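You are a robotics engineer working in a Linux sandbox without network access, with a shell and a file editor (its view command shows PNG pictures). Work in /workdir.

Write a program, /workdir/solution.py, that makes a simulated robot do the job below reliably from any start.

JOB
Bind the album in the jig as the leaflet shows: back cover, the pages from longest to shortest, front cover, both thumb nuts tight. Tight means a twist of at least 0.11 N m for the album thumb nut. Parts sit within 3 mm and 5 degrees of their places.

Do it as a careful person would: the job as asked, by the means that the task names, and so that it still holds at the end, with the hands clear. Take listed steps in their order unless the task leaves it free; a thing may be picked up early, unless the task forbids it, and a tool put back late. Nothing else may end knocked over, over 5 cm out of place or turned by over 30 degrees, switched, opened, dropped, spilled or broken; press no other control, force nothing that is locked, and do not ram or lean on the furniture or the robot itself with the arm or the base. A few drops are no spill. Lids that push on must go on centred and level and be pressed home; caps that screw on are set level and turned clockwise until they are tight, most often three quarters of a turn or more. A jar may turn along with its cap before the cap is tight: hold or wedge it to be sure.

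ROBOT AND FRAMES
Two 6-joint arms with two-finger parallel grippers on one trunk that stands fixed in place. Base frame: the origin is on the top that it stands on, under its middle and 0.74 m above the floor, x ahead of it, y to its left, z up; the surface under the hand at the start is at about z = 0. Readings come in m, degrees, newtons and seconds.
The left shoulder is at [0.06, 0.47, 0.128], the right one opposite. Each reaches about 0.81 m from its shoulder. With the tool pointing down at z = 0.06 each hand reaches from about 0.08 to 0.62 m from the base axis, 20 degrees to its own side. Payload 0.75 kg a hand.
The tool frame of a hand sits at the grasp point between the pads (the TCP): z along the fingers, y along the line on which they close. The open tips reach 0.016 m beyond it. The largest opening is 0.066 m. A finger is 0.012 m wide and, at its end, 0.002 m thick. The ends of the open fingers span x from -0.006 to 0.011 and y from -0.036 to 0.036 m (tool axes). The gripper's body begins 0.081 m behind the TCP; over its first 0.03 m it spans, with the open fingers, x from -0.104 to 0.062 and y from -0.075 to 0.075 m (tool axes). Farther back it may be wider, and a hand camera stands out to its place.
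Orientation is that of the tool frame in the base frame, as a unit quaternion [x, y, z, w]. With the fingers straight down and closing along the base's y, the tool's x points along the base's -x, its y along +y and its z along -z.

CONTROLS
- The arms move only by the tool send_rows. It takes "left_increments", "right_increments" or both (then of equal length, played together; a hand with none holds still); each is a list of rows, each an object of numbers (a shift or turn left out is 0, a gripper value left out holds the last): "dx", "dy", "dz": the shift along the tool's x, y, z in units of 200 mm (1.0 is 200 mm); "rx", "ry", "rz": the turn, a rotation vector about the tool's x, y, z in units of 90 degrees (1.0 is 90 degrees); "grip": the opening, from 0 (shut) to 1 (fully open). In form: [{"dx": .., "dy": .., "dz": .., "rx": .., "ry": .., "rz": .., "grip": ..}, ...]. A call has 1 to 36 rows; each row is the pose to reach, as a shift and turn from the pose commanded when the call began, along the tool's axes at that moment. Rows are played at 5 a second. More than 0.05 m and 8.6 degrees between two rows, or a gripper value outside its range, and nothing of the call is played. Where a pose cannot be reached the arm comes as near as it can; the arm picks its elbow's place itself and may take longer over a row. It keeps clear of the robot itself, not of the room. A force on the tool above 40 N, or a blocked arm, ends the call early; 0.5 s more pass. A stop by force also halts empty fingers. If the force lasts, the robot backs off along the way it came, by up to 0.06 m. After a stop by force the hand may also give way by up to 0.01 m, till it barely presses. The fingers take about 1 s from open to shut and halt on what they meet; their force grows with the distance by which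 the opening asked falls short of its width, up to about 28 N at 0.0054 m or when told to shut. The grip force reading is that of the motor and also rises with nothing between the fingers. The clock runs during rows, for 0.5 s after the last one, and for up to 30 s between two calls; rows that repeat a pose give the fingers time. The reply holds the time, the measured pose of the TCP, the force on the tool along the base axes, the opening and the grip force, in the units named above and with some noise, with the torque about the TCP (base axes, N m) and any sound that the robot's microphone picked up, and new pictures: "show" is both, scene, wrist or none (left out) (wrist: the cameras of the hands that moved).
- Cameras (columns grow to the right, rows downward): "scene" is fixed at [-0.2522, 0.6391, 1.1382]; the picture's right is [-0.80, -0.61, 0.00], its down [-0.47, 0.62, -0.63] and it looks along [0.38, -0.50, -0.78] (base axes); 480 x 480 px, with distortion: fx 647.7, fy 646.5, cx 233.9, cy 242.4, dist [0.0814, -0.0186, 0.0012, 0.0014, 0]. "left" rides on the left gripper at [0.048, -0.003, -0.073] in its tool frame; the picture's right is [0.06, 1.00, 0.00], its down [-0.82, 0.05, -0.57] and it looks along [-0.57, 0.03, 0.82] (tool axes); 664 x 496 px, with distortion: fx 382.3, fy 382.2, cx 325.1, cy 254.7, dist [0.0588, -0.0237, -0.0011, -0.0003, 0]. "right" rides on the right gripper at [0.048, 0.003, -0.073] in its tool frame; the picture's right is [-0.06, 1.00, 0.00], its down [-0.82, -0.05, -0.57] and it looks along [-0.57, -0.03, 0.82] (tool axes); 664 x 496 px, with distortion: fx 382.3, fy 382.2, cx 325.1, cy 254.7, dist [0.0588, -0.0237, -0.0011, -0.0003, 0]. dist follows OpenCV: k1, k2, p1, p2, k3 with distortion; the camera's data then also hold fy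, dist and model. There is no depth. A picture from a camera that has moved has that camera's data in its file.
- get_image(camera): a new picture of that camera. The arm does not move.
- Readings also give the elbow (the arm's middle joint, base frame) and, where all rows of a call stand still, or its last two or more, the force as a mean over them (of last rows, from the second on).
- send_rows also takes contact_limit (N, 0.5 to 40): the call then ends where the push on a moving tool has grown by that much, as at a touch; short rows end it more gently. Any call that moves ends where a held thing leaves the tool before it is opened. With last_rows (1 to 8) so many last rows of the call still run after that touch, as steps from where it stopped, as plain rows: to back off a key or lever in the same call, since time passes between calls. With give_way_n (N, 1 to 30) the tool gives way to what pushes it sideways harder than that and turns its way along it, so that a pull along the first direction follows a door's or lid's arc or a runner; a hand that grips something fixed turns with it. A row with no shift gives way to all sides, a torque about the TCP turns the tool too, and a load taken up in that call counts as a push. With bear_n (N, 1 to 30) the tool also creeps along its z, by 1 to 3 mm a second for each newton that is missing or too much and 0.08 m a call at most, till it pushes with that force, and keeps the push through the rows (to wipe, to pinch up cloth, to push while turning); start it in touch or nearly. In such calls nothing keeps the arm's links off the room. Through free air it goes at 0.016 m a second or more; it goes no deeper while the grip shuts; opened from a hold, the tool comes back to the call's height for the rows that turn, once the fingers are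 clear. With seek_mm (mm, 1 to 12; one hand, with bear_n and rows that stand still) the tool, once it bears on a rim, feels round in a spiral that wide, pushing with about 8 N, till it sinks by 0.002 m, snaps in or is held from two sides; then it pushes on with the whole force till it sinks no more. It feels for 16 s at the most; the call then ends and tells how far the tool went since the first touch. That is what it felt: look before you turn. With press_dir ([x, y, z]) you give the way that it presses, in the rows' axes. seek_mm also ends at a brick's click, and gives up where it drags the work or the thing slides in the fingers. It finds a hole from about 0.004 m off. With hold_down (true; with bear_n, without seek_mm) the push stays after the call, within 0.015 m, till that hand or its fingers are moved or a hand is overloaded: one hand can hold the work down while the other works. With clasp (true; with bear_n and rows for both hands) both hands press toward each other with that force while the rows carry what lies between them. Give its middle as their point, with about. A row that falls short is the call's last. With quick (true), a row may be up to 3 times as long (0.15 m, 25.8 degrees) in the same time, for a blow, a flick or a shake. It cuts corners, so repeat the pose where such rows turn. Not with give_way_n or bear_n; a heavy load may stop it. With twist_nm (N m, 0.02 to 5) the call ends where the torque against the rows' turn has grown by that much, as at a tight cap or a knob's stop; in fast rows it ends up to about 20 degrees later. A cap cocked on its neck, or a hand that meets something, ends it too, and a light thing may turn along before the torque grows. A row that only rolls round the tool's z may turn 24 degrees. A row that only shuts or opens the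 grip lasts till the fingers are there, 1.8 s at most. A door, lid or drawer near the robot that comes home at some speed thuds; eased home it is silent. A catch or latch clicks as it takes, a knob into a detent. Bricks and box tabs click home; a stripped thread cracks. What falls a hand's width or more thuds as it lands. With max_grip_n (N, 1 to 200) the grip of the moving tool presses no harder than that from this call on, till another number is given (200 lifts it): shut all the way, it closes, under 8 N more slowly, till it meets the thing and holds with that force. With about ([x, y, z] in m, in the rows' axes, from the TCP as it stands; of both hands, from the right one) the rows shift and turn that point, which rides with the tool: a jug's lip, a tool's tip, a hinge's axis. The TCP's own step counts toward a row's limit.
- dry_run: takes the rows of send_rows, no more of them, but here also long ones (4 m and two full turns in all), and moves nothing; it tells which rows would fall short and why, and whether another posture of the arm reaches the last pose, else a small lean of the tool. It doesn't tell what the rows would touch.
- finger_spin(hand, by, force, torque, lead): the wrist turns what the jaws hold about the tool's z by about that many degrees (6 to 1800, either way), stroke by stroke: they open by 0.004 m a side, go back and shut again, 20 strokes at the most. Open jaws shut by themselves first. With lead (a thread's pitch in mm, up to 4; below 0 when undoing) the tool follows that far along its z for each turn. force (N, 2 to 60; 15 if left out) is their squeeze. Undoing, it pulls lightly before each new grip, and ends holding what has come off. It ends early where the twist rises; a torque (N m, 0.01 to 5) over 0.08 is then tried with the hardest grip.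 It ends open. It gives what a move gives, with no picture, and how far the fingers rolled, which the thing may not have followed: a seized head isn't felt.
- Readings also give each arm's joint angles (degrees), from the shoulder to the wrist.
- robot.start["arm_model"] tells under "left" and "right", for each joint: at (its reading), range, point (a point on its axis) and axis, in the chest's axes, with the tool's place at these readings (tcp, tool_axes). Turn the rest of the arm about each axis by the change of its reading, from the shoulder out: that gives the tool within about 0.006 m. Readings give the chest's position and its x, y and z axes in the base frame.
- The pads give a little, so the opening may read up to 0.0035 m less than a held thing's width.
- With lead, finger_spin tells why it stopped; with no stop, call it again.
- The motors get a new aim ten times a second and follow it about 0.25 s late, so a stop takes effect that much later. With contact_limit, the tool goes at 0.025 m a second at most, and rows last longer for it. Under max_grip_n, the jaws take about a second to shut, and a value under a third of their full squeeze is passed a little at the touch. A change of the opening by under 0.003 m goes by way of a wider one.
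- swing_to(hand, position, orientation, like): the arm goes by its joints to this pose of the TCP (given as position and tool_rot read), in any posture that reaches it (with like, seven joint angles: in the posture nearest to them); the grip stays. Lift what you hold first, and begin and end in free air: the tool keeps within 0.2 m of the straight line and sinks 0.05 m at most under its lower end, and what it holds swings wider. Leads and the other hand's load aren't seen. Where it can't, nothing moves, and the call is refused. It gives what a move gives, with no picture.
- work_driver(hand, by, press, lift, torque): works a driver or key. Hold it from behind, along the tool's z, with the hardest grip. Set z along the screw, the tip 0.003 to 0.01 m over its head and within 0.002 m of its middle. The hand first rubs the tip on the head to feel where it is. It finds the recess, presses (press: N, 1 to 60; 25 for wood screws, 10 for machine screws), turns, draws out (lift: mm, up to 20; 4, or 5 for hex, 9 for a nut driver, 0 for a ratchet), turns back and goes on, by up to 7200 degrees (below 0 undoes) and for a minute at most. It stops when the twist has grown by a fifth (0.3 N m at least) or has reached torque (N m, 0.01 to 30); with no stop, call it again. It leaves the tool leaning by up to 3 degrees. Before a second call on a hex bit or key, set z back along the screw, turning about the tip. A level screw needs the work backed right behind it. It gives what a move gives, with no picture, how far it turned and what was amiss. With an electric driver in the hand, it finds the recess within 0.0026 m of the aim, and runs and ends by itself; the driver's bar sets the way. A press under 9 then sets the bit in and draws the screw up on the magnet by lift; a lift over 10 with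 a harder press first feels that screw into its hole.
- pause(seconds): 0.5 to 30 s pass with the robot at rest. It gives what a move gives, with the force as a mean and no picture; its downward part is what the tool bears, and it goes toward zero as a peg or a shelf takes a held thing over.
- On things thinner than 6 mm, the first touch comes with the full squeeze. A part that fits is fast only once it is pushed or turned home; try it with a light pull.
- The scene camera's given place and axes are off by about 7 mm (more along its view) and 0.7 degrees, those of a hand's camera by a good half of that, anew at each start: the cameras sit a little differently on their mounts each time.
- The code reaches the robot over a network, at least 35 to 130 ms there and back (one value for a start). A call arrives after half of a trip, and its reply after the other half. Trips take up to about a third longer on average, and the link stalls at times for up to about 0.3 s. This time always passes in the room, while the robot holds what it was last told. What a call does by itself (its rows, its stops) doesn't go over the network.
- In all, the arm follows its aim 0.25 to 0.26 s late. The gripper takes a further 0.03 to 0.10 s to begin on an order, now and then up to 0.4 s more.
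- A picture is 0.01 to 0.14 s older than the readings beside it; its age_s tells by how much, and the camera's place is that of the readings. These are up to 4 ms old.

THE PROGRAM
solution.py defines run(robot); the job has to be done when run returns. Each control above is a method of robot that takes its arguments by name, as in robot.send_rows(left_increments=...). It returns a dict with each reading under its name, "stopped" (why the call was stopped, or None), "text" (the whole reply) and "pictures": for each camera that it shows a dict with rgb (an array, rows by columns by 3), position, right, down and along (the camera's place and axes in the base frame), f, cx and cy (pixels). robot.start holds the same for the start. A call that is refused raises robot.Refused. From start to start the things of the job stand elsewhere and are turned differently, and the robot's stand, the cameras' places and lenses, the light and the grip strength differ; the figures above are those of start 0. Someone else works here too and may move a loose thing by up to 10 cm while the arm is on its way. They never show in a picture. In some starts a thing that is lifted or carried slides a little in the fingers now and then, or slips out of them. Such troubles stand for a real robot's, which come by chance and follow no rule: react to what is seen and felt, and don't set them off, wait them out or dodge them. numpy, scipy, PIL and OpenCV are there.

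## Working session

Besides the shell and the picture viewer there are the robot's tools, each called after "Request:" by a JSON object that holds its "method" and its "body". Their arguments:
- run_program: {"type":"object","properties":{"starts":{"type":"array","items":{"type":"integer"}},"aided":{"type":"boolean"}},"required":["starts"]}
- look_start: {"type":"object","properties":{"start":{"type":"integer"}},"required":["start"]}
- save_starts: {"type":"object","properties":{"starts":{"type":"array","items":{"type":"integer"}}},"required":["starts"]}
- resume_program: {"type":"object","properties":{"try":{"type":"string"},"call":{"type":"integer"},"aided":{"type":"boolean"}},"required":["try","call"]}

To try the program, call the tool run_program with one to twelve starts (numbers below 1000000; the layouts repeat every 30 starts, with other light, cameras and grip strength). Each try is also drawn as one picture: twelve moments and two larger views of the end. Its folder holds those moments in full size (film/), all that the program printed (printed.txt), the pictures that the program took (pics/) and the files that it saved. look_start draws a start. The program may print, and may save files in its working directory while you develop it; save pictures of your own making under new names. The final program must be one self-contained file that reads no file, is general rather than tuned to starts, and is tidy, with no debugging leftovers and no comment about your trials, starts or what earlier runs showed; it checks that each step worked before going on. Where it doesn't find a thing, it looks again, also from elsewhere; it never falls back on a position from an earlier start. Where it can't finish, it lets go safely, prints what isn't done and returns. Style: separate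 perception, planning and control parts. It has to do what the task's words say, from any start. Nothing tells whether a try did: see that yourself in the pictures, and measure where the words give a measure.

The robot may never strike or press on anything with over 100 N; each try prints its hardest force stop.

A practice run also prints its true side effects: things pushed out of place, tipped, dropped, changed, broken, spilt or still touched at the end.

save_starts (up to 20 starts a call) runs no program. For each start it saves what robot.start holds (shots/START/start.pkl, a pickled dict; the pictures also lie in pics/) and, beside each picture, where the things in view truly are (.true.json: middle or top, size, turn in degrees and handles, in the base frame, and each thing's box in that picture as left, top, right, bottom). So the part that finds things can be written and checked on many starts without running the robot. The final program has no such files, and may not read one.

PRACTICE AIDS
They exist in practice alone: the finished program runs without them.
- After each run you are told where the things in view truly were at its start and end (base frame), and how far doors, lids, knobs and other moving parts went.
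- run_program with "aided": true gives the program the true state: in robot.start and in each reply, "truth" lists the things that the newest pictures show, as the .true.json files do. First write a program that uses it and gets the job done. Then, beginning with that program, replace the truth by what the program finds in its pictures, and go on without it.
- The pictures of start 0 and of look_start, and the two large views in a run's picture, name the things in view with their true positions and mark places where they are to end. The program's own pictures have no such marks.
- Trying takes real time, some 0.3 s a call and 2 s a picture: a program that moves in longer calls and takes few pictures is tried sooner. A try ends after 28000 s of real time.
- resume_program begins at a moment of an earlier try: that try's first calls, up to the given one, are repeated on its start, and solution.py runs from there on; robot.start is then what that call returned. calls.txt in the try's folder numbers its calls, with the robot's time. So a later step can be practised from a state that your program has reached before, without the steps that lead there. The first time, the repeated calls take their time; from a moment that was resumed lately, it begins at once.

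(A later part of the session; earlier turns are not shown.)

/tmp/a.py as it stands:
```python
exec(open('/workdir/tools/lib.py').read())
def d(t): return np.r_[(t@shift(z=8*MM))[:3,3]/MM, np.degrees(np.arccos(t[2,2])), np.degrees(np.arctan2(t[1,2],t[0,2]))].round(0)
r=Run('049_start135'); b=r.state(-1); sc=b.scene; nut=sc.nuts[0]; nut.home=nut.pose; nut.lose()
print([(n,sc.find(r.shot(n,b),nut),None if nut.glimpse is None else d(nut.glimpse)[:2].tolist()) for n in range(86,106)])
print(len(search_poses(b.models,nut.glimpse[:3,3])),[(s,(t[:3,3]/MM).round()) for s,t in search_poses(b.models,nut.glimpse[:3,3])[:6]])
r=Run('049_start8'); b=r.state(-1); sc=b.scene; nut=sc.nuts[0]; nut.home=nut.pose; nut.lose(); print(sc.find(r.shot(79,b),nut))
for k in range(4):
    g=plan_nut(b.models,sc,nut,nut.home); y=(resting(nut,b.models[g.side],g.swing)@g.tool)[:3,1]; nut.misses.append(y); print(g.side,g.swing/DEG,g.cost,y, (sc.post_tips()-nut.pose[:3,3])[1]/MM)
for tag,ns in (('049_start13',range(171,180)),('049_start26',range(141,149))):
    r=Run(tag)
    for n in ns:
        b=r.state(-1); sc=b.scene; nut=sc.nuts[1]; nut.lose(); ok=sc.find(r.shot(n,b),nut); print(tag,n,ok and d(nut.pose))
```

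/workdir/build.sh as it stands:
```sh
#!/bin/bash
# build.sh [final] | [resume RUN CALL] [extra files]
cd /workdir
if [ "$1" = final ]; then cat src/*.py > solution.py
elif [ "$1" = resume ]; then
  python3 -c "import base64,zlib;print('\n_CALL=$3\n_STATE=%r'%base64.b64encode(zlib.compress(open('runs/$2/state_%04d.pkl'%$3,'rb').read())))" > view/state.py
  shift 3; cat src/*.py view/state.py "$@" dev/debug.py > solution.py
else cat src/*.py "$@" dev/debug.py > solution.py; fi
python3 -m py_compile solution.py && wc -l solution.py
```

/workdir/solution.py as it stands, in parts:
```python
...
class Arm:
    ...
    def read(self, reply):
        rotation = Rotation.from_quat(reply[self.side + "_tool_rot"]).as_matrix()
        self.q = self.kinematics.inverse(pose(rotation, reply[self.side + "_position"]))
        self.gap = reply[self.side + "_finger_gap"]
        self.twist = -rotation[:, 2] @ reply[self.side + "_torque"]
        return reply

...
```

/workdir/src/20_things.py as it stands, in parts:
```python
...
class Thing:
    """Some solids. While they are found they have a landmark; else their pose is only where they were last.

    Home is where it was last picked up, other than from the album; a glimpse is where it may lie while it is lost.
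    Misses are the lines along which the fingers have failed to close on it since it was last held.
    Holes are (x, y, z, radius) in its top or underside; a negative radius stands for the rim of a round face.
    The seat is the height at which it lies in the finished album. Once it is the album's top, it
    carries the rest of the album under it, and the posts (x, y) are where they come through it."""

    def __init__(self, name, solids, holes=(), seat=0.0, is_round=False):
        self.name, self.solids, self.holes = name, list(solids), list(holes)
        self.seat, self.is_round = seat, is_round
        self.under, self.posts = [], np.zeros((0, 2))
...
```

```bash
cd /workdir && sed -i 's/\.misses/.tried/g; s/Misses are the lines along which the fingers have failed to close on it since it was last held./Tried are the lines along which the fingers were to close on it since it was last held./' src/*.py && sed -i 's/\.misses/.tried/g; s/^r=Run(.049_start135/Thing.tried=[]\n&/' /tmp/a.py && python3 /tmp/a.py | tail -22; python3 tools/nutreg.py 047; ./build.sh
```

```text
True
right 0.0 0.12066371777426765 [-0.84  0.54  0.  ] [13.34 -6.41  7.85]
right -45.0 2.411559699082768 [-0.21  0.98  0.  ] [13.34 -6.41  7.85]
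right 45.0 2.4235545413109443 [-0.98 -0.21  0.  ] [13.34 -6.41  7.85]
right -90.0 6.848796514578563 [0.54 0.84 0.  ] [13.34 -6.41  7.85]
049_start13 171 [275.  85.   5. 180. 127.]
049_start13 172 [274.  85.   8. 180. 127.]
049_start13 173 [274.  85.   7. 180. 142.]
049_start13 174 [275.  85.   5. 180.  59.]
049_start13 175 [275.  85.   6.  89. 132.]
049_start13 176 [276.  84.   6.  49. -55.]
049_start13 177 False
049_start13 178 False
049_start13 179 [276.  84.   5.  86. 133.]
049_start26 141 [362. 194.  11.  90. -31.]
049_start26 142 [362. 194.  12.  96. -30.]
049_start26 143 [362. 194.  12.  91. -30.]
049_start26 144 [363. 189.   5.  83. -29.]
049_start26 145 [363. 190.   6.  83. -30.]
049_start26 146 [361. 190.   9.  86. -30.]
049_start26 147 [359. 182.   9.  84. -30.]
049_start26 148 False
[6, 6, 5, 7, 9, 4, 8, 5, 4, 6, 7, 6]
047_start134 pic 35 [ 159. -258.    2.    0.] off 10 dist 394
2042 solution.py
```

```bash
cd /workdir && awk 'length>120' src/*.py | head; ./build.sh final && wc -l solution.py && python -c "import ast;ast.parse(open('solution.py').read())" && python -m pyflakes solution.py 2>&1 | head; diff -r view/src_v9 src | head -300
```

```text
1932 solution.py
1932 solution.py
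python3.13: No module named pyflakes
diff -r view/src_v9/10_geometry.py src/10_geometry.py
81a82,85
> def same_axis(a, b):
>     return a[:3, 2] @ b[:3, 2] > np.cos(15 * DEG)
> 
> 
diff -r view/src_v9/20_things.py src/20_things.py
51c51,52
<     Home is where it was last picked up, other than from the album.
---
>     Home is where it was last picked up, other than from the album; a glimpse is where it may lie while it is lost.
>     Tried are the lines along which the fingers were to close on it since it was last held.
60c61,62
<         self.landmark, self.last_pose, self.home = None, None, None
---
>         self.landmark, self.last_pose, self.home, self.glimpse = None, None, None, None
>         self.tried = []
67c69
<         self.landmark, self.last_pose = None, self.pose
---
>         self.landmark, self.last_pose, self.glimpse = None, self.pose, None
diff -r view/src_v9/30_perception.py src/30_perception.py
263c263,265
<     """How plainly a nut's bore appears where this pose puts it, 0 to 1. Even a lit bore is poor in blue."""
---
>     """How plainly a nut's bore appears where this pose puts it, 0 to 1; in between where the face is seen edge on.
> 
>     Even a lit bore is poor in blue."""
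267c269
<     return np.interp(bore / face, (0.45, 0.85), (1, 0)) * (abs(facing) > 0.25)
---
>     return np.interp(abs(facing), (0.2, 0.35), (0.35, np.interp(bore / face, (0.45, 0.85), (1, 0))))
270c272
< def fit_nut(view, nut, upright, doubt, others):
---
> def fit_nut(view, nut, upright, likely, doubt, others):
273c275
<     Returns the best fit, or None if that is not convincing."""
---
>     Returns the best fit, or None if that is not convincing. The likely pose's axis is favoured a little."""
286c288,289
<         ranked.append((fit.share + fit.count / 200 + bore / 2 + 0.05 * is_upright(at), fit if plain else None))
---
>         score = fit.share + fit.count / 200 + bore / 2 + 0.08 * same_axis(likely, fit.at)
>         ranked.append((score, fit if plain else None))
diff -r view/src_v9/45_scene.py src/45_scene.py
99c99,102
<                 yield self.may_be_nut(shot, thing, rough) and self.nut_near(shot, thing, rough)
---
>                 if self.may_be_nut(shot, thing, rough):
>                     if not self.over_album(raised(rough, RAIL_TOP)):
>                         thing.glimpse = rough
>                     yield self.nut_near(shot, thing, rough, rough)
114c117
<     def nut_near(self, shot, nut, upright):
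---
>     def nut_near(self, shot, nut, upright, likely):
117,118c120,123
<         fit = fit_nut(shot.view, nut, inv(shot.camera()) @ upright, doubt, self.around(shot, nut))
<         return fit if fit and self.may_be_nut(shot, nut, shot.camera() @ fit.at) else None
---
>         fit = fit_nut(shot.view, nut, *inv(shot.camera()) @ [upright, likely], doubt, self.around(shot, nut))
>         if not fit or self.over_album(upright) and fit.count < 40:
>             return None
>         return fit if self.may_be_nut(shot, nut, shot.camera() @ fit.at) else None
224,225c229,230
<         fit = self.nut_near(shot, nut, standing(self.placed(nut), middle))
<         if not fit or (inv(nut.pose) @ shot.camera() @ fit.at)[2, 2] > np.cos(15 * DEG):
---
>         fit = self.nut_near(shot, nut, standing(self.placed(nut), middle), nut.pose)
>         if not fit or same_axis(nut.pose, shot.camera() @ fit.at):
diff -r view/src_v9/50_planning.py src/50_planning.py
53c53
<     tilt = rest_tilt(at)
---
>     at, tilt = raised(at, max(0, -thing.ground()[2, 3])), rest_tilt(at)
138c138
<     costs += (SWINGS[:, None] / (45 * DEG)) ** 2
---
>     costs += (SWINGS[:, None] / (45 * DEG)) ** 2 + sum(20 * (starts[..., :3, 1] @ line) ** 8 for line in nut.tried)
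156c156
< def plan_righting(models, scene, nut):
---
> def plan_righting(models, scene, nut, hemmed_in):
159,164c159,169
<     The hand pitches from one side to the other; the nut falls the last bit by itself."""
<     tilt = rest_tilt(nut.pose)
<     goal, shorts = (0.0, (10, 20, 30)) if tilt in NUT_TILTS else (np.pi / 2, (5, 10, 15))
<     head = shift(z=(COLLAR_HEIGHT + NUT_HEIGHT) / 2)
<     flip, pitch = np.array(list(product((0, np.pi), np.arange(-40, 46, 5) * DEG))).T
<     tools = head @ turn("y", -tilt) @ turn("z", flip) @ turn("y", np.pi - pitch) @ shift(-2 * MM, 0, -13.5 * MM)
---
>     The hand pitches from one side to the other; the nut falls the last bit by itself.
>     A nut that is hemmed in is only moved into the open, taken from above by what stands out over a rail."""
>     tilt, head = rest_tilt(nut.pose), shift(z=(COLLAR_HEIGHT + NUT_HEIGHT) / 2)
>     if hemmed_in:
>         goal, shorts = tilt, (0,)
>         pitches, depth = [0.0], (nut.pose @ head - nut.ground())[2, 3] - (RAIL_TOP - BOARD_TOP)
>     else:
>         goal, shorts = (0.0, (10, 20, 30)) if tilt in NUT_TILTS else (np.pi / 2, (5, 10, 15))
>         pitches, depth = np.arange(-40, 46, 5) * DEG, 3.3 * MM
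>     flip, pitch = np.array(list(product((0, np.pi), pitches))).T
>     tools = head @ turn("y", -tilt) @ turn("z", flip) @ turn("y", np.pi - pitch) @ shift(-2 * MM, 0, depth - FINGERTIP)
diff -r view/src_v9/70_job.py src/70_job.py
17a18
>         self.blocked = False        # whether the fingers did not get down to the last part
46,47c47,49
<         near = np.array([0.25, 0, 0]) if thing.pose is None else thing.pose[:3, 3]
<         for side, tool in search_poses(self.models, near):
---
>         near = next(at for at in (thing.glimpse, thing.pose, shift(x=0.25)) if at is not None)
>         thing.glimpse = None
>         for side, tool in search_poses(self.models, near[:3, 3]):
110c112
<         width = 2 * NUT_RADIUS if thing.is_round else SHEET_WIDTH
---
>         narrowest, widest = (2 * COLLAR_RADIUS, 2 * NUT_RADIUS) if thing.is_round else (SHEET_WIDTH, SHEET_WIDTH)
117,118c119,124
<         arm.line_up(above((14 if thing.is_round else 8) * MM), 1.5 * MM, up())
<         if arm.lower(tool(), up=up()) > 7 * MM:
---
>         toppled = thing.is_round and not is_upright(thing.pose)
>         way = UP if toppled else up()
>         arm.line_up(raised(tool(), (14 if thing.is_round else 8) * MM / way[2], way), 1.5 * MM, way)
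>         thing.tried.append(tool()[:3, 1])
>         self.blocked = arm.lower(tool(), up=way) > (3 if toppled and not self.blocked else 7) * MM
>         if self.blocked:
119a126
>             thing.lose()
130c137
<         if not width - 6 * MM < arm.gap < width + 3 * MM:
---
>         if not narrowest - 3.5 * MM < arm.gap < widest + 3 * MM:
132a140
>         thing.tried.clear()
196a205
>             part.lose()
259c268
<             for _ in range(2):
---
>             for _ in range(3):
273c282,284
<         grip, spot = plan_righting(self.models, self.scene, nut)
---
>         grip, spot = plan_righting(self.models, self.scene, nut, self.blocked)
>         if np.isinf(grip.cost):
>             grip, spot = plan_righting(self.models, self.scene, nut, not self.blocked)
274a286
>             nut.lose()
```

Request:
{"method": "run_program", "body": {"starts": [146,147,148,149,150,151,152,153,154,155,156,157]}}

```text
start 146: the program ran to its end; ended at 1017 s after 742 calls; force stops 0; side effects: none; picture: runs/050_start146/film.png
truly, at the start (base frame, m): binding jig middle [0.335, 0.07, 0.013], turned -90.0 degrees; album back cover middle [0.346, 0.244, 0.034], turned -5.0 degrees; album page middle [0.39, -0.251, 0.018], turned 4.0 degrees; album page middle [0.379, -0.099, 0.018], turned 4.0 degrees; album page middle [0.367, 0.471, 0.018], turned -5.0 degrees; album page middle [0.395, -0.327, 0.018], turned 4.0 degrees; album page middle [0.385, -0.175, 0.018], turned 4.0 degrees; album page middle [0.353, 0.32, 0.018], turned -5.0 degrees; album front cover middle [0.36, 0.396, 0.018], turned -5.0 degrees; album thumb nut middle [0.228, 0.293, 0.013], turned -95.0 degrees; album thumb nut middle [0.26, -0.145, 0.013], turned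 -86.0 degrees; second album board middle [0.362, -0.215, 0.008], turned -86.0 degrees; first album board middle [0.332, 0.36, 0.008], turned -95.0 degrees; album leaflet middle [0.615, 0.082, 0.133], turned -92.0 degrees
truly, at the end (base frame, m): binding jig middle [0.335, 0.07, 0.013], turned -90.0 degrees; album back cover middle [0.335, 0.071, 0.04], turned -90.0 degrees; album page middle [0.335, 0.074, 0.028], turned -90.0 degrees; album page middle [0.335, 0.079, 0.031], turned -90.0 degrees; album page middle [0.336, 0.084, 0.034], turned -90.0 degrees; album page middle [0.335, 0.089, 0.037], turned -90.0 degrees; album page middle [0.335, 0.094, 0.04], turned -90.0 degrees; album page middle [0.336, 0.101, 0.043], turned -90.0 degrees; album front cover middle [0.336, 0.106, 0.046], turned -91.0 degrees; album thumb nut middle [0.355, 0.134, 0.055], turned -132.0 degrees; album thumb nut middle [0.354, 0.074, 0.055], turned -97.0 degrees; first album board middle [0.331, 0.36, 0.008], turned -95.0 degrees; second album board middle [0.362, -0.215, 0.008], turned -86.0 degrees

start 147: the program ran to its end; ended at 995 s after 747 calls; force stops 0; side effects: none; picture: runs/050_start147/film.png
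truly, at the start (base frame, m): binding jig middle [0.285, -0.03, 0.013], turned -90.0 degrees; album back cover middle [0.299, 0.147, 0.034], turned -6.0 degrees; album page middle [0.331, -0.37, 0.018], turned -4.0 degrees; album page middle [0.342, -0.218, 0.018], turned -4.0 degrees; album page middle [0.322, 0.373, 0.018], turned -6.0 degrees; album page middle [0.325, -0.445, 0.018], turned -4.0 degrees; album page middle [0.336, -0.294, 0.018], turned -4.0 degrees; album page middle [0.307, 0.222, 0.018], turned -6.0 degrees; album front cover middle [0.315, 0.298, 0.018], turned -6.0 degrees; album thumb nut middle [0.182, 0.197, 0.013], turned -96.0 degrees; album thumb nut middle [0.232, -0.261, 0.013], turned -15.0 degrees; album leaflet middle [0.575, -0.014, 0.133], turned -93.0 degrees; first album board middle [0.286, 0.263, 0.008], turned -96.0 degrees; second album board middle [0.309, -0.33, 0.008], turned -94.0 degrees
truly, at the end (base frame, m): binding jig middle [0.21, -0.003, 0.013], turned -89.0 degrees; album back cover middle [0.21, -0.004, 0.04], turned -90.0 degrees; album page middle [0.211, 0.001, 0.028], turned -89.0 degrees; album page middle [0.21, 0.005, 0.031], turned -89.0 degrees; album page middle [0.211, 0.01, 0.034], turned -90.0 degrees; album page middle [0.211, 0.015, 0.037], turned -89.0 degrees; album page middle [0.211, 0.021, 0.04], turned -89.0 degrees; album page middle [0.211, 0.025, 0.043], turned -90.0 degrees; album front cover middle [0.211, 0.031, 0.046], turned -90.0 degrees; album thumb nut middle [0.229, 0.061, 0.055], turned -127.0 degrees; album thumb nut middle [0.229, 0.001, 0.055], turned -15.0 degrees; second album board middle [0.309, -0.33, 0.008], turned -94.0 degrees; first album board middle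 [0.286, 0.263, 0.008], turned -96.0 degrees
the jig is not seen where it was

start 148: the program ran to its end; ended at 1039 s after 720 calls; force stops 0; side effects: none; picture: runs/050_start148/film.png
truly, at the start (base frame, m): binding jig middle [0.335, -0.03, 0.013], turned -90.0 degrees; album back cover middle [0.386, 0.133, 0.034], turned -2.0 degrees; album page middle [0.358, -0.345, 0.018], turned -1.0 degrees; album page middle [0.361, -0.193, 0.018], turned -1.0 degrees; album page middle [0.392, 0.361, 0.018], turned -2.0 degrees; album page middle [0.356, -0.421, 0.018], turned -1.0 degrees; album page middle [0.359, -0.269, 0.018], turned -1.0 degrees; album page middle [0.388, 0.209, 0.018], turned -2.0 degrees; album front cover middle [0.39, 0.285, 0.018], turned -2.0 degrees; album thumb nut middle [0.248, 0.189, 0.013], turned 28.0 degrees; album thumb nut middle [0.238, -0.229, 0.013], turned -91.0 degrees; first album board middle [0.364, 0.248, 0.008], turned -92.0 degrees; second album board middle [0.333, -0.307, 0.008], turned -91.0 degrees; album leaflet middle [0.62, -0.031, 0.133], turned -87.0 degrees
truly, at the end (base frame, m): binding jig middle [0.335, -0.03, 0.013], turned -90.0 degrees; album back cover middle [0.335, -0.029, 0.04], turned -90.0 degrees; album page middle [0.334, -0.024, 0.028], turned -90.0 degrees; album page middle [0.336, -0.021, 0.031], turned -89.0 degrees; album page middle [0.335, -0.015, 0.034], turned -90.0 degrees; album page middle [0.335, -0.01, 0.037], turned -89.0 degrees; album page middle [0.335, -0.005, 0.04], turned -90.0 degrees; album page middle [0.336, 0.0, 0.043], turned -90.0 degrees; album front cover middle [0.335, 0.006, 0.046], turned -90.0 degrees; album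 thumb nut middle [0.355, 0.034, 0.055], turned 1.0 degrees; album thumb nut middle [0.354, -0.026, 0.055], turned -113.0 degrees; second album board middle [0.333, -0.307, 0.008], turned -91.0 degrees; first album board middle [0.364, 0.248, 0.008], turned -92.0 degrees

start 149: the program ran to its end; ended at 926 s after 711 calls; force stops 0; side effects: none; picture: runs/050_start149/film.png
truly, at the start (base frame, m): binding jig middle [0.232, -0.043, 0.013], turned -27.0 degrees; album back cover middle [0.28, 0.101, 0.034], turned 2.0 degrees; album page middle [0.289, -0.4, 0.018], turned -6.0 degrees; album page middle [0.306, -0.249, 0.018], turned -6.0 degrees; album page middle [0.27, 0.329, 0.018], turned 2.0 degrees; album page middle [0.28, -0.476, 0.018], turned -6.0 degrees; album page middle [0.297, -0.324, 0.018], turned -6.0 degrees; album page middle [0.277, 0.177, 0.018], turned 2.0 degrees; album front cover middle [0.273, 0.253, 0.018], turned 2.0 degrees; album thumb nut middle [0.157, 0.134, 0.013], turned -88.0 degrees; album thumb nut middle [0.18, -0.273, 0.013], turned -96.0 degrees; album leaflet middle [0.527, -0.071, 0.133], turned -90.0 degrees; second album board middle [0.268, -0.359, 0.008], turned -96.0 degrees; first album board middle [0.25, 0.214, 0.008], turned -88.0 degrees
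truly, at the end (base frame, m): binding jig middle [0.232, -0.043, 0.013], turned -27.0 degrees; album back cover middle [0.233, -0.044, 0.04], turned -28.0 degrees; album page middle [0.228, -0.042, 0.028], turned -27.0 degrees; album page middle [0.225, -0.039, 0.031], turned -28.0 degrees; album page middle [0.22, -0.037, 0.034], turned -28.0 degrees; album page middle [0.216, -0.036, 0.037], turned -27.0 degrees; album page middle [0.211, -0.032, 0.04], turned -27.0 degrees; album page middle [0.207, -0.031, 0.043], turned -28.0 degrees; album front cover middle [0.203, -0.028, 0.046], turned -28.0 degrees; album thumb nut middle [0.185, 0.003, 0.055], turned -116.0 degrees; album thumb nut middle [0.238, -0.025, 0.055], turned -113.0 degrees; second album board middle [0.268, -0.359, 0.008], turned -96.0 degrees; first album board middle [0.25, 0.214, 0.008], turned -88.0 degrees

start 150: the program ran to its end; ended at 934 s after 695 calls; force stops 0; side effects: none; picture: runs/050_start150/film.png
truly, at the start (base frame, m): binding jig middle [0.299, -0.035, 0.013], turned 132.0 degrees; album back cover middle [0.321, 0.14, 0.034], turned -1.0 degrees; album page middle [0.318, -0.347, 0.018], turned 2.0 degrees; album page middle [0.313, -0.195, 0.018], turned 2.0 degrees; album page middle [0.323, 0.368, 0.018], turned -1.0 degrees; album page middle [0.321, -0.423, 0.018], turned 2.0 degrees; album page middle [0.316, -0.271, 0.018], turned 2.0 degrees; album page middle [0.322, 0.216, 0.018], turned -1.0 degrees; album front cover middle [0.322, 0.292, 0.018], turned -1.0 degrees; album thumb nut middle [0.199, 0.179, 0.013], turned -91.0 degrees; album thumb nut middle [0.192, -0.237, 0.013], turned -88.0 degrees; first album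 board middle [0.297, 0.254, 0.008], turned -91.0 degrees; album leaflet middle [0.564, -0.035, 0.133], turned -90.0 degrees; second album board middle [0.292, -0.31, 0.008], turned -88.0 degrees
truly, at the end (base frame, m): binding jig middle [0.299, -0.035, 0.013], turned 132.0 degrees; album back cover middle [0.3, -0.035, 0.04], turned -48.0 degrees; album page middle [0.297, -0.032, 0.028], turned -48.0 degrees; album page middle [0.294, -0.028, 0.031], turned -48.0 degrees; album page middle [0.291, -0.025, 0.034], turned -48.0 degrees; album page middle [0.287, -0.02, 0.037], turned -48.0 degrees; album page middle [0.283, -0.016, 0.04], turned -48.0 degrees; album page middle [0.281, -0.013, 0.043], turned -48.0 degrees; album front cover middle [0.277, -0.009, 0.046], turned -48.0 degrees; album thumb nut middle [0.271, 0.025, 0.055], turned -123.0 degrees; album thumb nut middle [0.311, -0.019, 0.055], turned -109.0 degrees; second album board middle [0.292, -0.31, 0.008], turned -88.0 degrees; first album board middle [0.297, 0.254, 0.008], turned -91.0 degrees

start 151: the program ran to its end; ended at 986 s after 750 calls; force stops 0; side effects: none; picture: runs/050_start151/film.png
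truly, at the start (base frame, m): binding jig middle [0.285, -0.08, 0.013], turned -90.0 degrees; album back cover middle [0.314, 0.1, 0.034], turned 2.0 degrees; album page middle [0.323, -0.42, 0.018], turned -10.0 degrees; album page middle [0.349, -0.27, 0.018], turned -10.0 degrees; album page middle [0.307, 0.328, 0.018], turned 2.0 degrees; album page middle [0.31, -0.495, 0.018], turned -10.0 degrees; album page middle [0.336, -0.345, 0.018], turned -10.0 degrees; album page middle [0.311, 0.176, 0.018], turned 2.0 degrees; album front cover middle [0.309, 0.252, 0.018], turned 2.0 degrees; album thumb nut middle [0.223, -0.287, 0.013], turned -100.0 degrees; first album board middle [0.285, 0.214, 0.008], turned -88.0 degrees; album leaflet middle [0.569, -0.062, 0.133], turned -92.0 degrees; second album board middle [0.305, -0.378, 0.008], turned -100.0 degrees
truly, at the end (base frame, m): binding jig middle [0.285, -0.08, 0.013], turned -90.0 degrees; album back cover middle [0.285, -0.08, 0.04], turned -90.0 degrees; album page middle [0.284, -0.075, 0.028], turned -90.0 degrees; album page middle [0.285, -0.07, 0.031], turned -91.0 degrees; album page middle [0.286, -0.065, 0.034], turned -90.0 degrees; album page middle [0.284, -0.059, 0.037], turned -91.0 degrees; album page middle [0.285, -0.055, 0.04], turned -90.0 degrees; album page middle [0.285, -0.05, 0.043], turned -90.0 degrees; album front cover middle [0.285, -0.044, 0.046], turned -91.0 degrees; album thumb nut middle [0.304, -0.016, 0.055], turned -113.0 degrees; album thumb nut middle [0.304, -0.076, 0.055], turned -116.0 degrees; second album board middle [0.305, -0.378, 0.008], turned -100.0 degrees; first album board middle [0.285, 0.214, 0.008], turned -88.0 degrees

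start 152: the program ran to its end; ended at 958 s after 710 calls; force stops 0; side effects: none; picture: runs/050_start152/film.png
truly, at the start (base frame, m): binding jig middle [0.335, 0.07, 0.013], turned -90.0 degrees; album back cover middle [0.355, 0.242, 0.034], turned -3.0 degrees; album page middle [0.376, -0.266, 0.018], turned -3.0 degrees; album page middle [0.385, -0.114, 0.018], turned -3.0 degrees; album page middle [0.368, 0.47, 0.018], turned -3.0 degrees; album page middle [0.371, -0.342, 0.018], turned -3.0 degrees; album page middle [0.381, -0.19, 0.018], turned -3.0 degrees; album page middle [0.359, 0.318, 0.018], turned -3.0 degrees; album front cover middle [0.363, 0.394, 0.018], turned -3.0 degrees; album thumb nut middle [0.235, 0.287, 0.013], turned -93.0 degrees; album thumb nut middle [0.261, -0.145, 0.013], turned -93.0 degrees; first album board middle [0.336, 0.358, 0.008], turned -93.0 degrees; second album board middle [0.353, -0.227, 0.008], turned -93.0 degrees; album leaflet middle [0.627, 0.058, 0.133], turned -92.0 degrees
truly, at the end (base frame, m): binding jig middle [0.335, 0.07, 0.013], turned -90.0 degrees; album back cover middle [0.335, 0.07, 0.04], turned -90.0 degrees; album page middle [0.335, 0.074, 0.028], turned -90.0 degrees; album page middle [0.335, 0.079, 0.031], turned -90.0 degrees; album page middle [0.335, 0.083, 0.034], turned -90.0 degrees; album page middle [0.335, 0.088, 0.037], turned -90.0 degrees; album page middle [0.336, 0.095, 0.04], turned -90.0 degrees; album page middle [0.335, 0.099, 0.043], turned -90.0 degrees; album front cover middle [0.335, 0.105, 0.046], turned -91.0 degrees; album thumb nut middle [0.355, 0.134, 0.055], turned -121.0 degrees; album thumb nut middle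 [0.354, 0.074, 0.055], turned -121.0 degrees; first album board middle [0.336, 0.358, 0.008], turned -93.0 degrees; second album board middle [0.353, -0.227, 0.008], turned -93.0 degrees
the second thumb nut has moved

start 153: the program ran to its end; ended at 960 s after 711 calls; force stops 0; side effects: none; picture: runs/050_start153/film.png
truly, at the start (base frame, m): binding jig middle [0.266, 0.134, 0.013], turned 0.0 degrees; album back cover middle [0.329, 0.249, 0.034], turned 0.0 degrees; album page middle [0.315, -0.241, 0.018], turned -3.0 degrees; album page middle [0.323, -0.089, 0.018], turned -3.0 degrees; album page middle [0.327, 0.477, 0.018], turned 0.0 degrees; album page middle [0.311, -0.317, 0.018], turned -3.0 degrees; album page middle [0.319, -0.165, 0.018], turned -3.0 degrees; album page middle [0.328, 0.325, 0.018], turned 0.0 degrees; album front cover middle [0.328, 0.401, 0.018], turned 0.0 degrees; album thumb nut middle [0.206, 0.287, 0.013], turned -90.0 degrees; album thumb nut middle [0.199, -0.121, 0.013], turned -93.0 degrees; second album board middle [0.292, -0.202, 0.008], turned -93.0 degrees; album leaflet middle [0.581, 0.08, 0.133], turned -89.0 degrees; first album board middle [0.303, 0.363, 0.008], turned -90.0 degrees
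truly, at the end (base frame, m): binding jig middle [0.266, 0.134, 0.013], turned 0.0 degrees; album back cover middle [0.266, 0.134, 0.04], turned -1.0 degrees; album page middle [0.263, 0.134, 0.028], turned 0.0 degrees; album page middle [0.257, 0.133, 0.031], turned -1.0 degrees; album page middle [0.252, 0.133, 0.034], turned -1.0 degrees; album page middle [0.247, 0.133, 0.037], turned 0.0 degrees; album page middle [0.242, 0.133, 0.04], turned 0.0 degrees; album page middle [0.236, 0.133, 0.043], turned -1.0 degrees; album front cover middle [0.232, 0.134, 0.046], turned -1.0 degrees; album thumb nut middle [0.263, 0.153, 0.055], turned -129.0 degrees; album thumb nut middle [0.203, 0.153, 0.055], turned -108.0 degrees; first album board middle [0.303, 0.363, 0.008], turned -90.0 degrees; second album board middle [0.292, -0.202, 0.008], turned -93.0 degrees

start 154: the program ran to its end; ended at 1001 s after 736 calls; force stops 0; side effects: none; picture: runs/050_start154/film.png
truly, at the start (base frame, m): binding jig middle [0.235, 0.02, 0.013], turned -90.0 degrees; album back cover middle [0.303, 0.198, 0.034], turned 9.0 degrees; album page middle [0.287, -0.319, 0.018], turned 5.0 degrees; album page middle [0.275, -0.168, 0.018], turned 5.0 degrees; album page middle [0.269, 0.424, 0.018], turned 9.0 degrees; album page middle [0.293, -0.395, 0.018], turned 5.0 degrees; album page middle [0.281, -0.244, 0.018], turned 5.0 degrees; album page middle [0.292, 0.273, 0.018], turned 9.0 degrees; album front cover middle [0.28, 0.348, 0.018], turned 9.0 degrees; album thumb nut middle [0.177, 0.217, 0.013], turned -81.0 degrees; album thumb nut middle [0.156, -0.215, 0.013], turned -85.0 degrees; album leaflet middle [0.533, 0.038,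 0.133], turned -89.0 degrees; second album board middle [0.259, -0.283, 0.008], turned -85.0 degrees; first album board middle [0.261, 0.307, 0.008], turned -81.0 degrees
truly, at the end (base frame, m): binding jig middle [0.235, 0.02, 0.013], turned -90.0 degrees; album back cover middle [0.235, 0.02, 0.04], turned -90.0 degrees; album page middle [0.235, 0.024, 0.028], turned -90.0 degrees; album page middle [0.235, 0.029, 0.031], turned -91.0 degrees; album page middle [0.235, 0.034, 0.034], turned -90.0 degrees; album page middle [0.235, 0.038, 0.037], turned -90.0 degrees; album page middle [0.236, 0.044, 0.04], turned -90.0 degrees; album page middle [0.236, 0.048, 0.043], turned -90.0 degrees; album front cover middle [0.236, 0.054, 0.046], turned -91.0 degrees; album thumb nut middle [0.255, 0.084, 0.055], turned -107.0 degrees; album thumb nut middle [0.254, 0.024, 0.055], turned -106.0 degrees; first album board middle [0.261, 0.307, 0.008], turned -81.0 degrees; second album board middle [0.259, -0.283, 0.008], turned -85.0 degrees

start 155: the program ran to its end; ended at 1047 s after 743 calls; force stops 0; side effects: none; picture: runs/050_start155/film.png
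truly, at the start (base frame, m): binding jig middle [0.285, -0.03, 0.013], turned -90.0 degrees; album back cover middle [0.339, 0.148, 0.034], turned 5.0 degrees; album page middle [0.306, -0.366, 0.018], turned -12.0 degrees; album page middle [0.337, -0.217, 0.018], turned -12.0 degrees; album page middle [0.32, 0.375, 0.018], turned 5.0 degrees; album page middle [0.291, -0.44, 0.018], turned -12.0 degrees; album page middle [0.322, -0.291, 0.018], turned -12.0 degrees; album page middle [0.333, 0.223, 0.018], turned 5.0 degrees; album front cover middle [0.326, 0.299, 0.018], turned 5.0 degrees; album thumb nut middle [0.214, 0.175, 0.013], turned -85.0 degrees; album thumb nut middle [0.21, -0.229, 0.013], turned -102.0 degrees; first album board middle [0.305, 0.259, 0.008], turned -85.0 degrees; second album board middle [0.29, -0.323, 0.008], turned -102.0 degrees; album leaflet middle [0.583, -0.024, 0.133], turned -90.0 degrees
truly, at the end (base frame, m): binding jig middle [0.285, -0.03, 0.013], turned -90.0 degrees; album back cover middle [0.285, -0.031, 0.04], turned -90.0 degrees; album page middle [0.286, -0.027, 0.028], turned -90.0 degrees; album page middle [0.285, -0.022, 0.031], turned -90.0 degrees; album page middle [0.285, -0.017, 0.034], turned -90.0 degrees; album page middle [0.286, -0.012, 0.037], turned -91.0 degrees; album page middle [0.286, -0.007, 0.04], turned -91.0 degrees; album page middle [0.286, -0.002, 0.043], turned -91.0 degrees; album front cover middle [0.285, 0.004, 0.046], turned -90.0 degrees; album thumb nut middle [0.305, 0.033, 0.055], turned -111.0 degrees; album thumb nut middle [0.304, -0.027, 0.055], turned -123.0 degrees; second album board middle [0.29, -0.323, 0.008], turned -102.0 degrees; first album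 board middle [0.305, 0.259, 0.008], turned -85.0 degrees
the left arm stopped: stopped in row 14 (left hand): the held thing left the tool; the commanded pose is now the measured one

start 156: the program ran to its end; ended at 988 s after 739 calls; force stops 0; side effects: none; picture: runs/050_start156/film.png
truly, at the start (base frame, m): binding jig middle [0.285, -0.08, 0.013], turned -90.0 degrees; album back cover middle [0.343, 0.091, 0.034], turned -1.0 degrees; album page middle [0.335, -0.394, 0.018], turned 5.0 degrees; album page middle [0.321, -0.242, 0.018], turned 5.0 degrees; album page middle [0.349, 0.319, 0.018], turned -1.0 degrees; album page middle [0.342, -0.469, 0.018], turned 5.0 degrees; album page middle [0.328, -0.318, 0.018], turned 5.0 degrees; album page middle [0.345, 0.167, 0.018], turned -1.0 degrees; album front cover middle [0.347, 0.243, 0.018], turned -1.0 degrees; album thumb nut middle [0.222, 0.132, 0.013], turned -91.0 degrees; album thumb nut middle [0.203, -0.292, 0.013], turned -85.0 degrees; first album board middle [0.321, 0.205, 0.008], turned -91.0 degrees; album leaflet middle [0.566, -0.081, 0.133], turned -90.0 degrees; second album board middle [0.307, -0.358, 0.008], turned -85.0 degrees
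truly, at the end (base frame, m): binding jig middle [0.285, -0.08, 0.013], turned -90.0 degrees; album back cover middle [0.285, -0.08, 0.04], turned -90.0 degrees; album page middle [0.284, -0.075, 0.028], turned -90.0 degrees; album page middle [0.285, -0.07, 0.031], turned -90.0 degrees; album page middle [0.285, -0.065, 0.034], turned -90.0 degrees; album page middle [0.285, -0.061, 0.037], turned -90.0 degrees; album page middle [0.285, -0.056, 0.04], turned -90.0 degrees; album page middle [0.285, -0.05, 0.043], turned -91.0 degrees; album front cover middle [0.286, -0.046, 0.046], turned -91.0 degrees; album thumb nut middle [0.304, -0.016, 0.055], turned -116.0 degrees; album thumb nut middle [0.304, -0.076, 0.055], turned -98.0 degrees; second album board middle [0.307, -0.358, 0.008], turned -85.0 degrees; first album board middle [0.321, 0.205, 0.008], turned -91.0 degrees

start 157: the program ran to its end; ended at 907 s after 697 calls; force stops 0; side effects: none; picture: runs/050_start157/film.png
truly, at the start (base frame, m): binding jig middle [0.235, 0.02, 0.013], turned -90.0 degrees; album back cover middle [0.28, 0.194, 0.034], turned 4.0 degrees; album page middle [0.264, -0.294, 0.018], turned 4.0 degrees; album page middle [0.253, -0.142, 0.018], turned 4.0 degrees; album page middle [0.265, 0.422, 0.018], turned 4.0 degrees; album page middle [0.27, -0.37, 0.018], turned 4.0 degrees; album page middle [0.259, -0.218, 0.018], turned 4.0 degrees; album page middle [0.275, 0.27, 0.018], turned 4.0 degrees; album front cover middle [0.27, 0.346, 0.018], turned 4.0 degrees; album thumb nut middle [0.144, 0.241, 0.013], turned 171.0 degrees; album thumb nut middle [0.136, -0.206, 0.013], turned 169.0 degrees; album leaflet middle [0.536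, 0.006, 0.133], turned -89.0 degrees; second album board middle [0.236, -0.258, 0.008], turned -86.0 degrees; first album board middle [0.248, 0.307, 0.008], turned -86.0 degrees
truly, at the end (base frame, m): binding jig middle [0.235, 0.02, 0.013], turned -90.0 degrees; album back cover middle [0.235, 0.02, 0.04], turned -90.0 degrees; album page middle [0.235, 0.024, 0.028], turned -90.0 degrees; album page middle [0.236, 0.029, 0.031], turned -90.0 degrees; album page middle [0.236, 0.033, 0.034], turned -90.0 degrees; album page middle [0.235, 0.038, 0.037], turned -90.0 degrees; album page middle [0.235, 0.044, 0.04], turned -90.0 degrees; album page middle [0.236, 0.049, 0.043], turned -90.0 degrees; album front cover middle [0.235, 0.054, 0.046], turned -90.0 degrees; album thumb nut middle [0.255, 0.084, 0.055], turned 136.0 degrees; album thumb nut middle [0.254, 0.024, 0.055], turned 130.0 degrees; first album board middle [0.248, 0.307, 0.008], turned -86.0 degrees; second album board middle [0.236, -0.258, 0.008], turned -86.0 degrees
```

View /workdir/runs/050_start147/film.png

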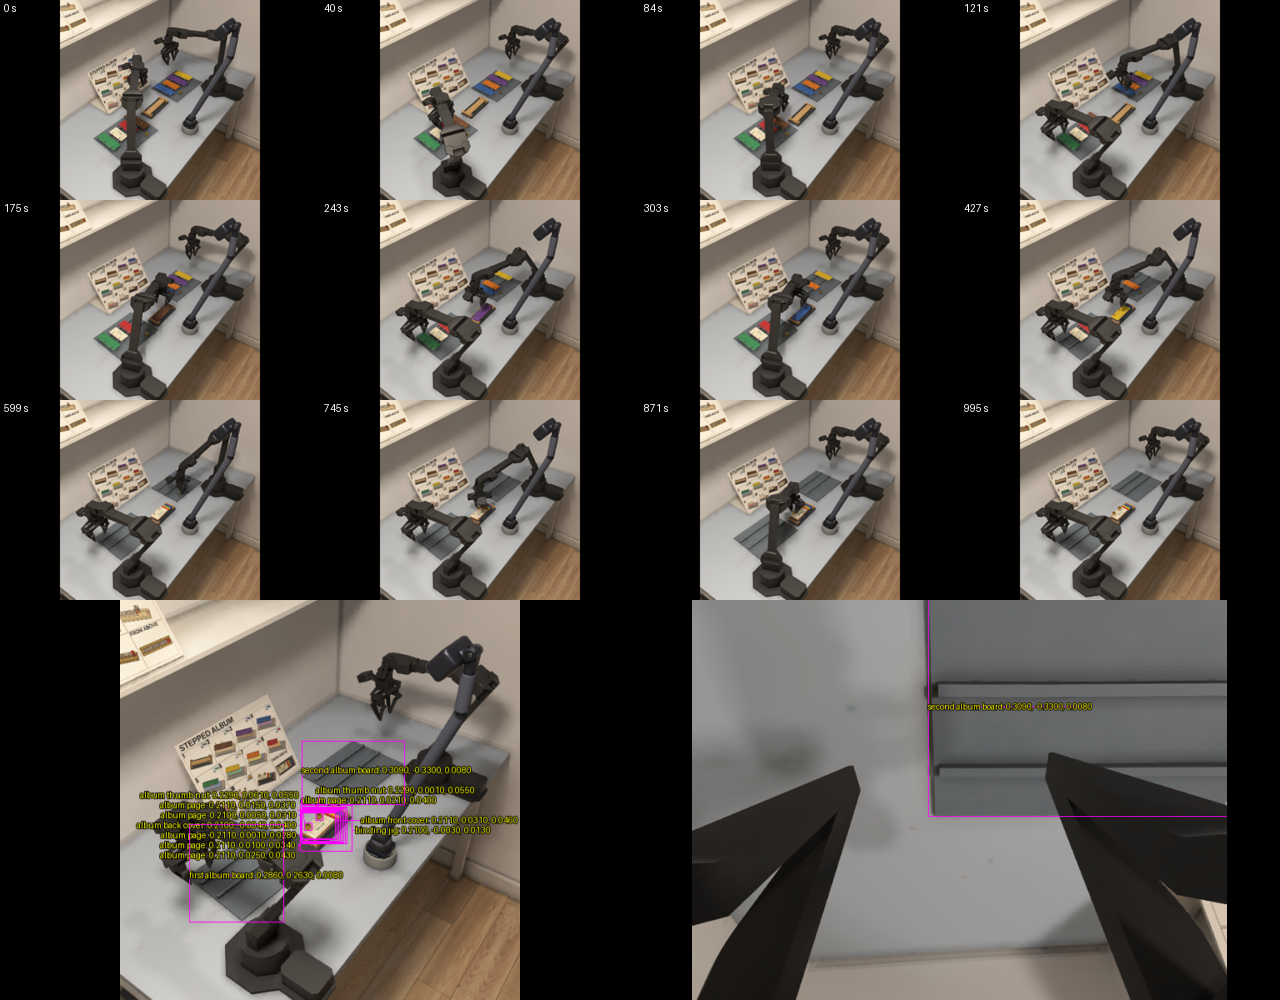

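View /workdir/runs/050_start155/film.png

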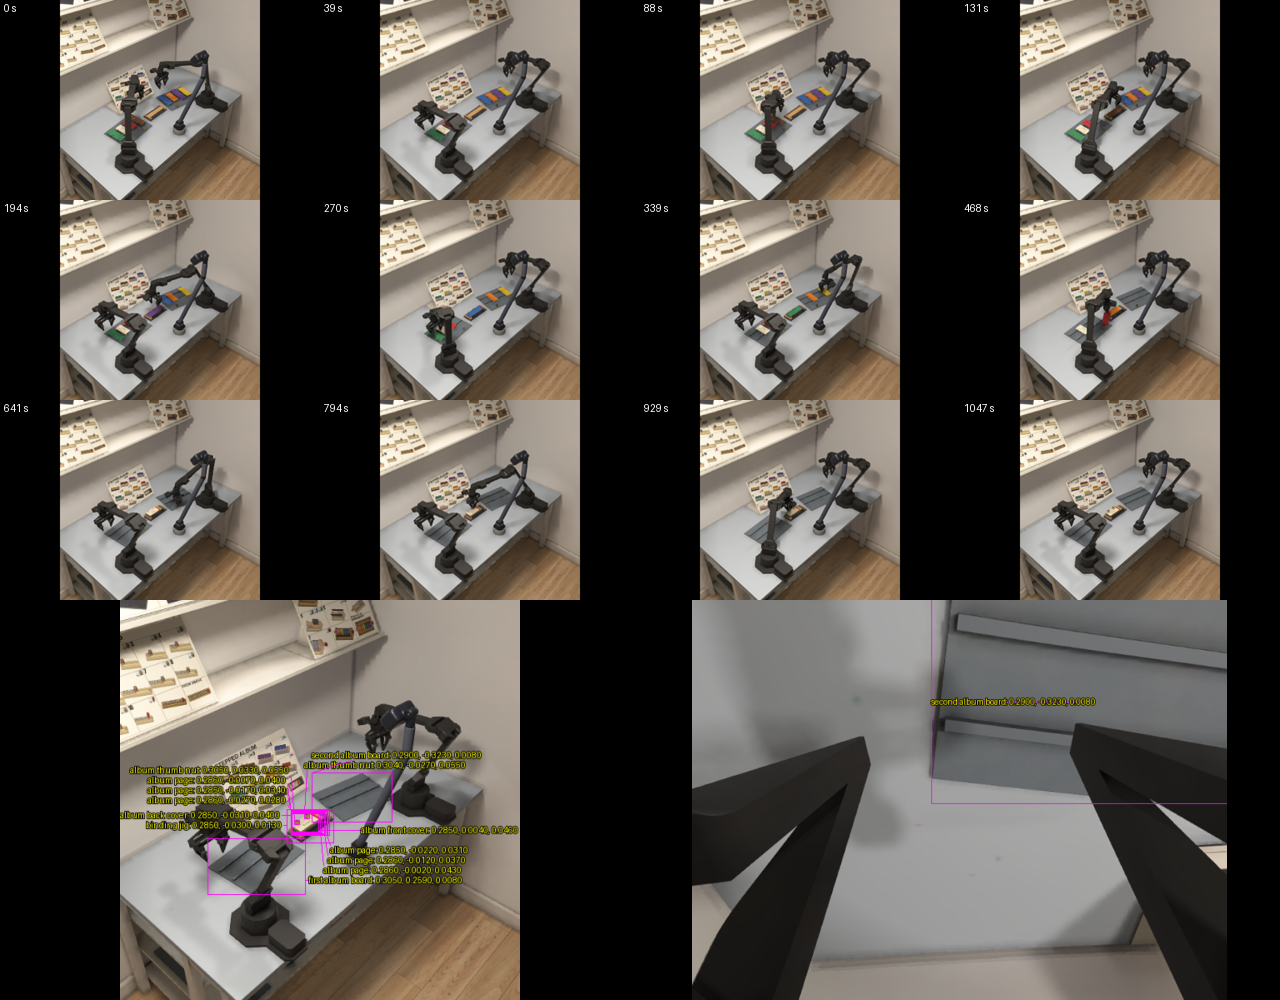

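```bash
cd /workdir; ls runs/050_start155; for s in 146 147 148 149 150 151 152 153 154 155 156 157; do echo "== $s: $(cat runs/050_start$s/printed.txt | tr '\n' '|')"; done; grep -n -i "left the tool" -B6 -A10 runs/050_start155/calls.txt | cut -c1-200 | head -60; cat tools/twist.py
```

```text
calls.txt
film
film.png
pics
printed.txt
solution.py
== 146: 
== 147: the jig is not seen where it was|
== 148: 
== 149: 
== 150: 
== 151: 
== 152: the second thumb nut has moved|
== 153: 
== 154: 
== 155: the left arm stopped: stopped in row 14 (left hand): the held thing left the tool; the commanded pose is now the measured one|
== 156: 
== 157: 
import sys,re,glob,numpy as np
for R in sorted(glob.glob('/workdir/runs/%s_*'%sys.argv[1])):
    L=open(R+'/log.txt').read()
    parts=re.split(r'\] STEP ',L); out=[]
    for p in parts:
        f=re.findall(r'follow (\d+) q6 (\S+) twist (\S+) None',p)
        if not f: continue
        small=[float(t) for n,q,t in f if int(n)==1]
        fr=np.median([float(t) for n,q,t in f[:5]]+[float(t) for n,q,t in f[5:] if int(n)>3 and float(t)>0.02])
        h=re.findall(r'height (\S+) in hand',p)
        out.append('fr %.2f last %s h %s n%d'%(fr,' '.join('%.2f'%(t-fr) for t in small[-6:-1]),h[-1] if h else '',len(h)))
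    print(R[-8:],' | '.join(out))
```

```bash
cd /workdir && ls runs/050_start155/film; ls runs/050_start155/pics | wc -l; awk '{print}' runs/050_start155/calls.txt | grep -nE " (4[4-9][0-9]|5[0-3][0-9])\.[0-9]" | cut -c1-150 | head -80; cat tools/mont.py
```

```text
00_0s.png
01_39s.png
02_88s.png
03_131s.png
04_194s.png
05_270s.png
06_339s.png
07_468s.png
08_641s.png
09_794s.png
10_929s.png
11_1047s.png
242
297:297 441.6 s send_rows
298:298 442.7 s pause
299:299 442.8 s get_image
300:300 447.5 s send_rows
301:301 448.6 s pause
302:302 448.7 s get_image
303:303 450.5 s send_rows
304:304 451.7 s pause
305:305 451.8 s get_image
306:306 453.0 s send_rows
307:307 454.0 s send_rows
308:308 455.1 s send_rows
309:309 456.1 s send_rows
310:310 457.4 s send_rows
311:311 458.4 s send_rows
312:312 460.2 s send_rows
313:313 461.7 s send_rows
314:314 462.8 s pause
315:315 463.0 s get_image
316:316 464.9 s send_rows
317:317 468.3 s send_rows
318:318 470.1 s pause
319:319 471.9 s send_rows
320:320 473.4 s send_rows
321:321 474.9 s send_rows
322:322 476.1 s pause
323:323 476.3 s get_image
324:324 479.4 s send_rows
325:325 480.5 s pause
326:326 480.7 s get_image
327:327 482.5 s send_rows
328:328 483.6 s pause
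329:329 483.7 s get_image
330:330 485.0 s send_rows
331:331 486.0 s send_rows
332:332 487.1 s send_rows
333:333 488.1 s send_rows
334:334 489.2 s send_rows
335:335 490.2 s send_rows
336:336 492.0 s send_rows
337:337 493.5 s send_rows
338:338 494.6 s pause
339:339 494.8 s get_image
340:340 496.5 s pause
341:341 498.3 s send_rows
342:342 503.0 s send_rows
343:343 504.7 s send_rows
344:344 505.9 s send_rows
345:345 507.0 s send_rows
346:346 508.1 s send_rows
347:347 509.3 s send_rows
348:348 511.8 s send_rows
349:349 514.6 s send_rows
350:350 515.7 s pause
351:351 515.9 s get_image
352:352 519.0 s send_rows
353:353 520.1 s pause
354:354 520.3 s get_image
355:355 524.9 s send_rows
356:356 526.1 s pause
357:357 526.2 s get_image
358:358 528.0 s send_rows
359:359 529.2 s pause
360:360 529.3 s get_image
361:361 530.5 s send_rows
362:362 531.6 s send_rows
363:363 532.7 s send_rows
364:364 533.9 s send_rows
365:365 535.0 s send_rows
366:366 536.3 s send_rows
367:367 537.8 s send_rows
368:368 538.9 s pause
369:369 539.0 s get_image
import sys
from PIL import Image, ImageDraw
out=sys.argv[1]; cols=int(sys.argv[2]); sc=float(sys.argv[3]); fs=sys.argv[4:]
ims=[Image.open(f).convert('RGB') for f in fs]
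w=int(max(i.width for i in ims)*sc); h=int(max(i.height for i in ims)*sc)
im=Image.new('RGB',(w*cols,h*((len(ims)+cols-1)//cols)))
for k,(i,f) in enumerate(zip(ims,fs)):
    j=i.resize((int(i.width*sc),int(i.height*sc)),Image.LANCZOS)
    ImageDraw.Draw(j).text((3,3),f.split('/')[-1],fill=(255,255,0))
    im.paste(j,((k%cols)*w,(k//cols)*h))
im.save(out)
```

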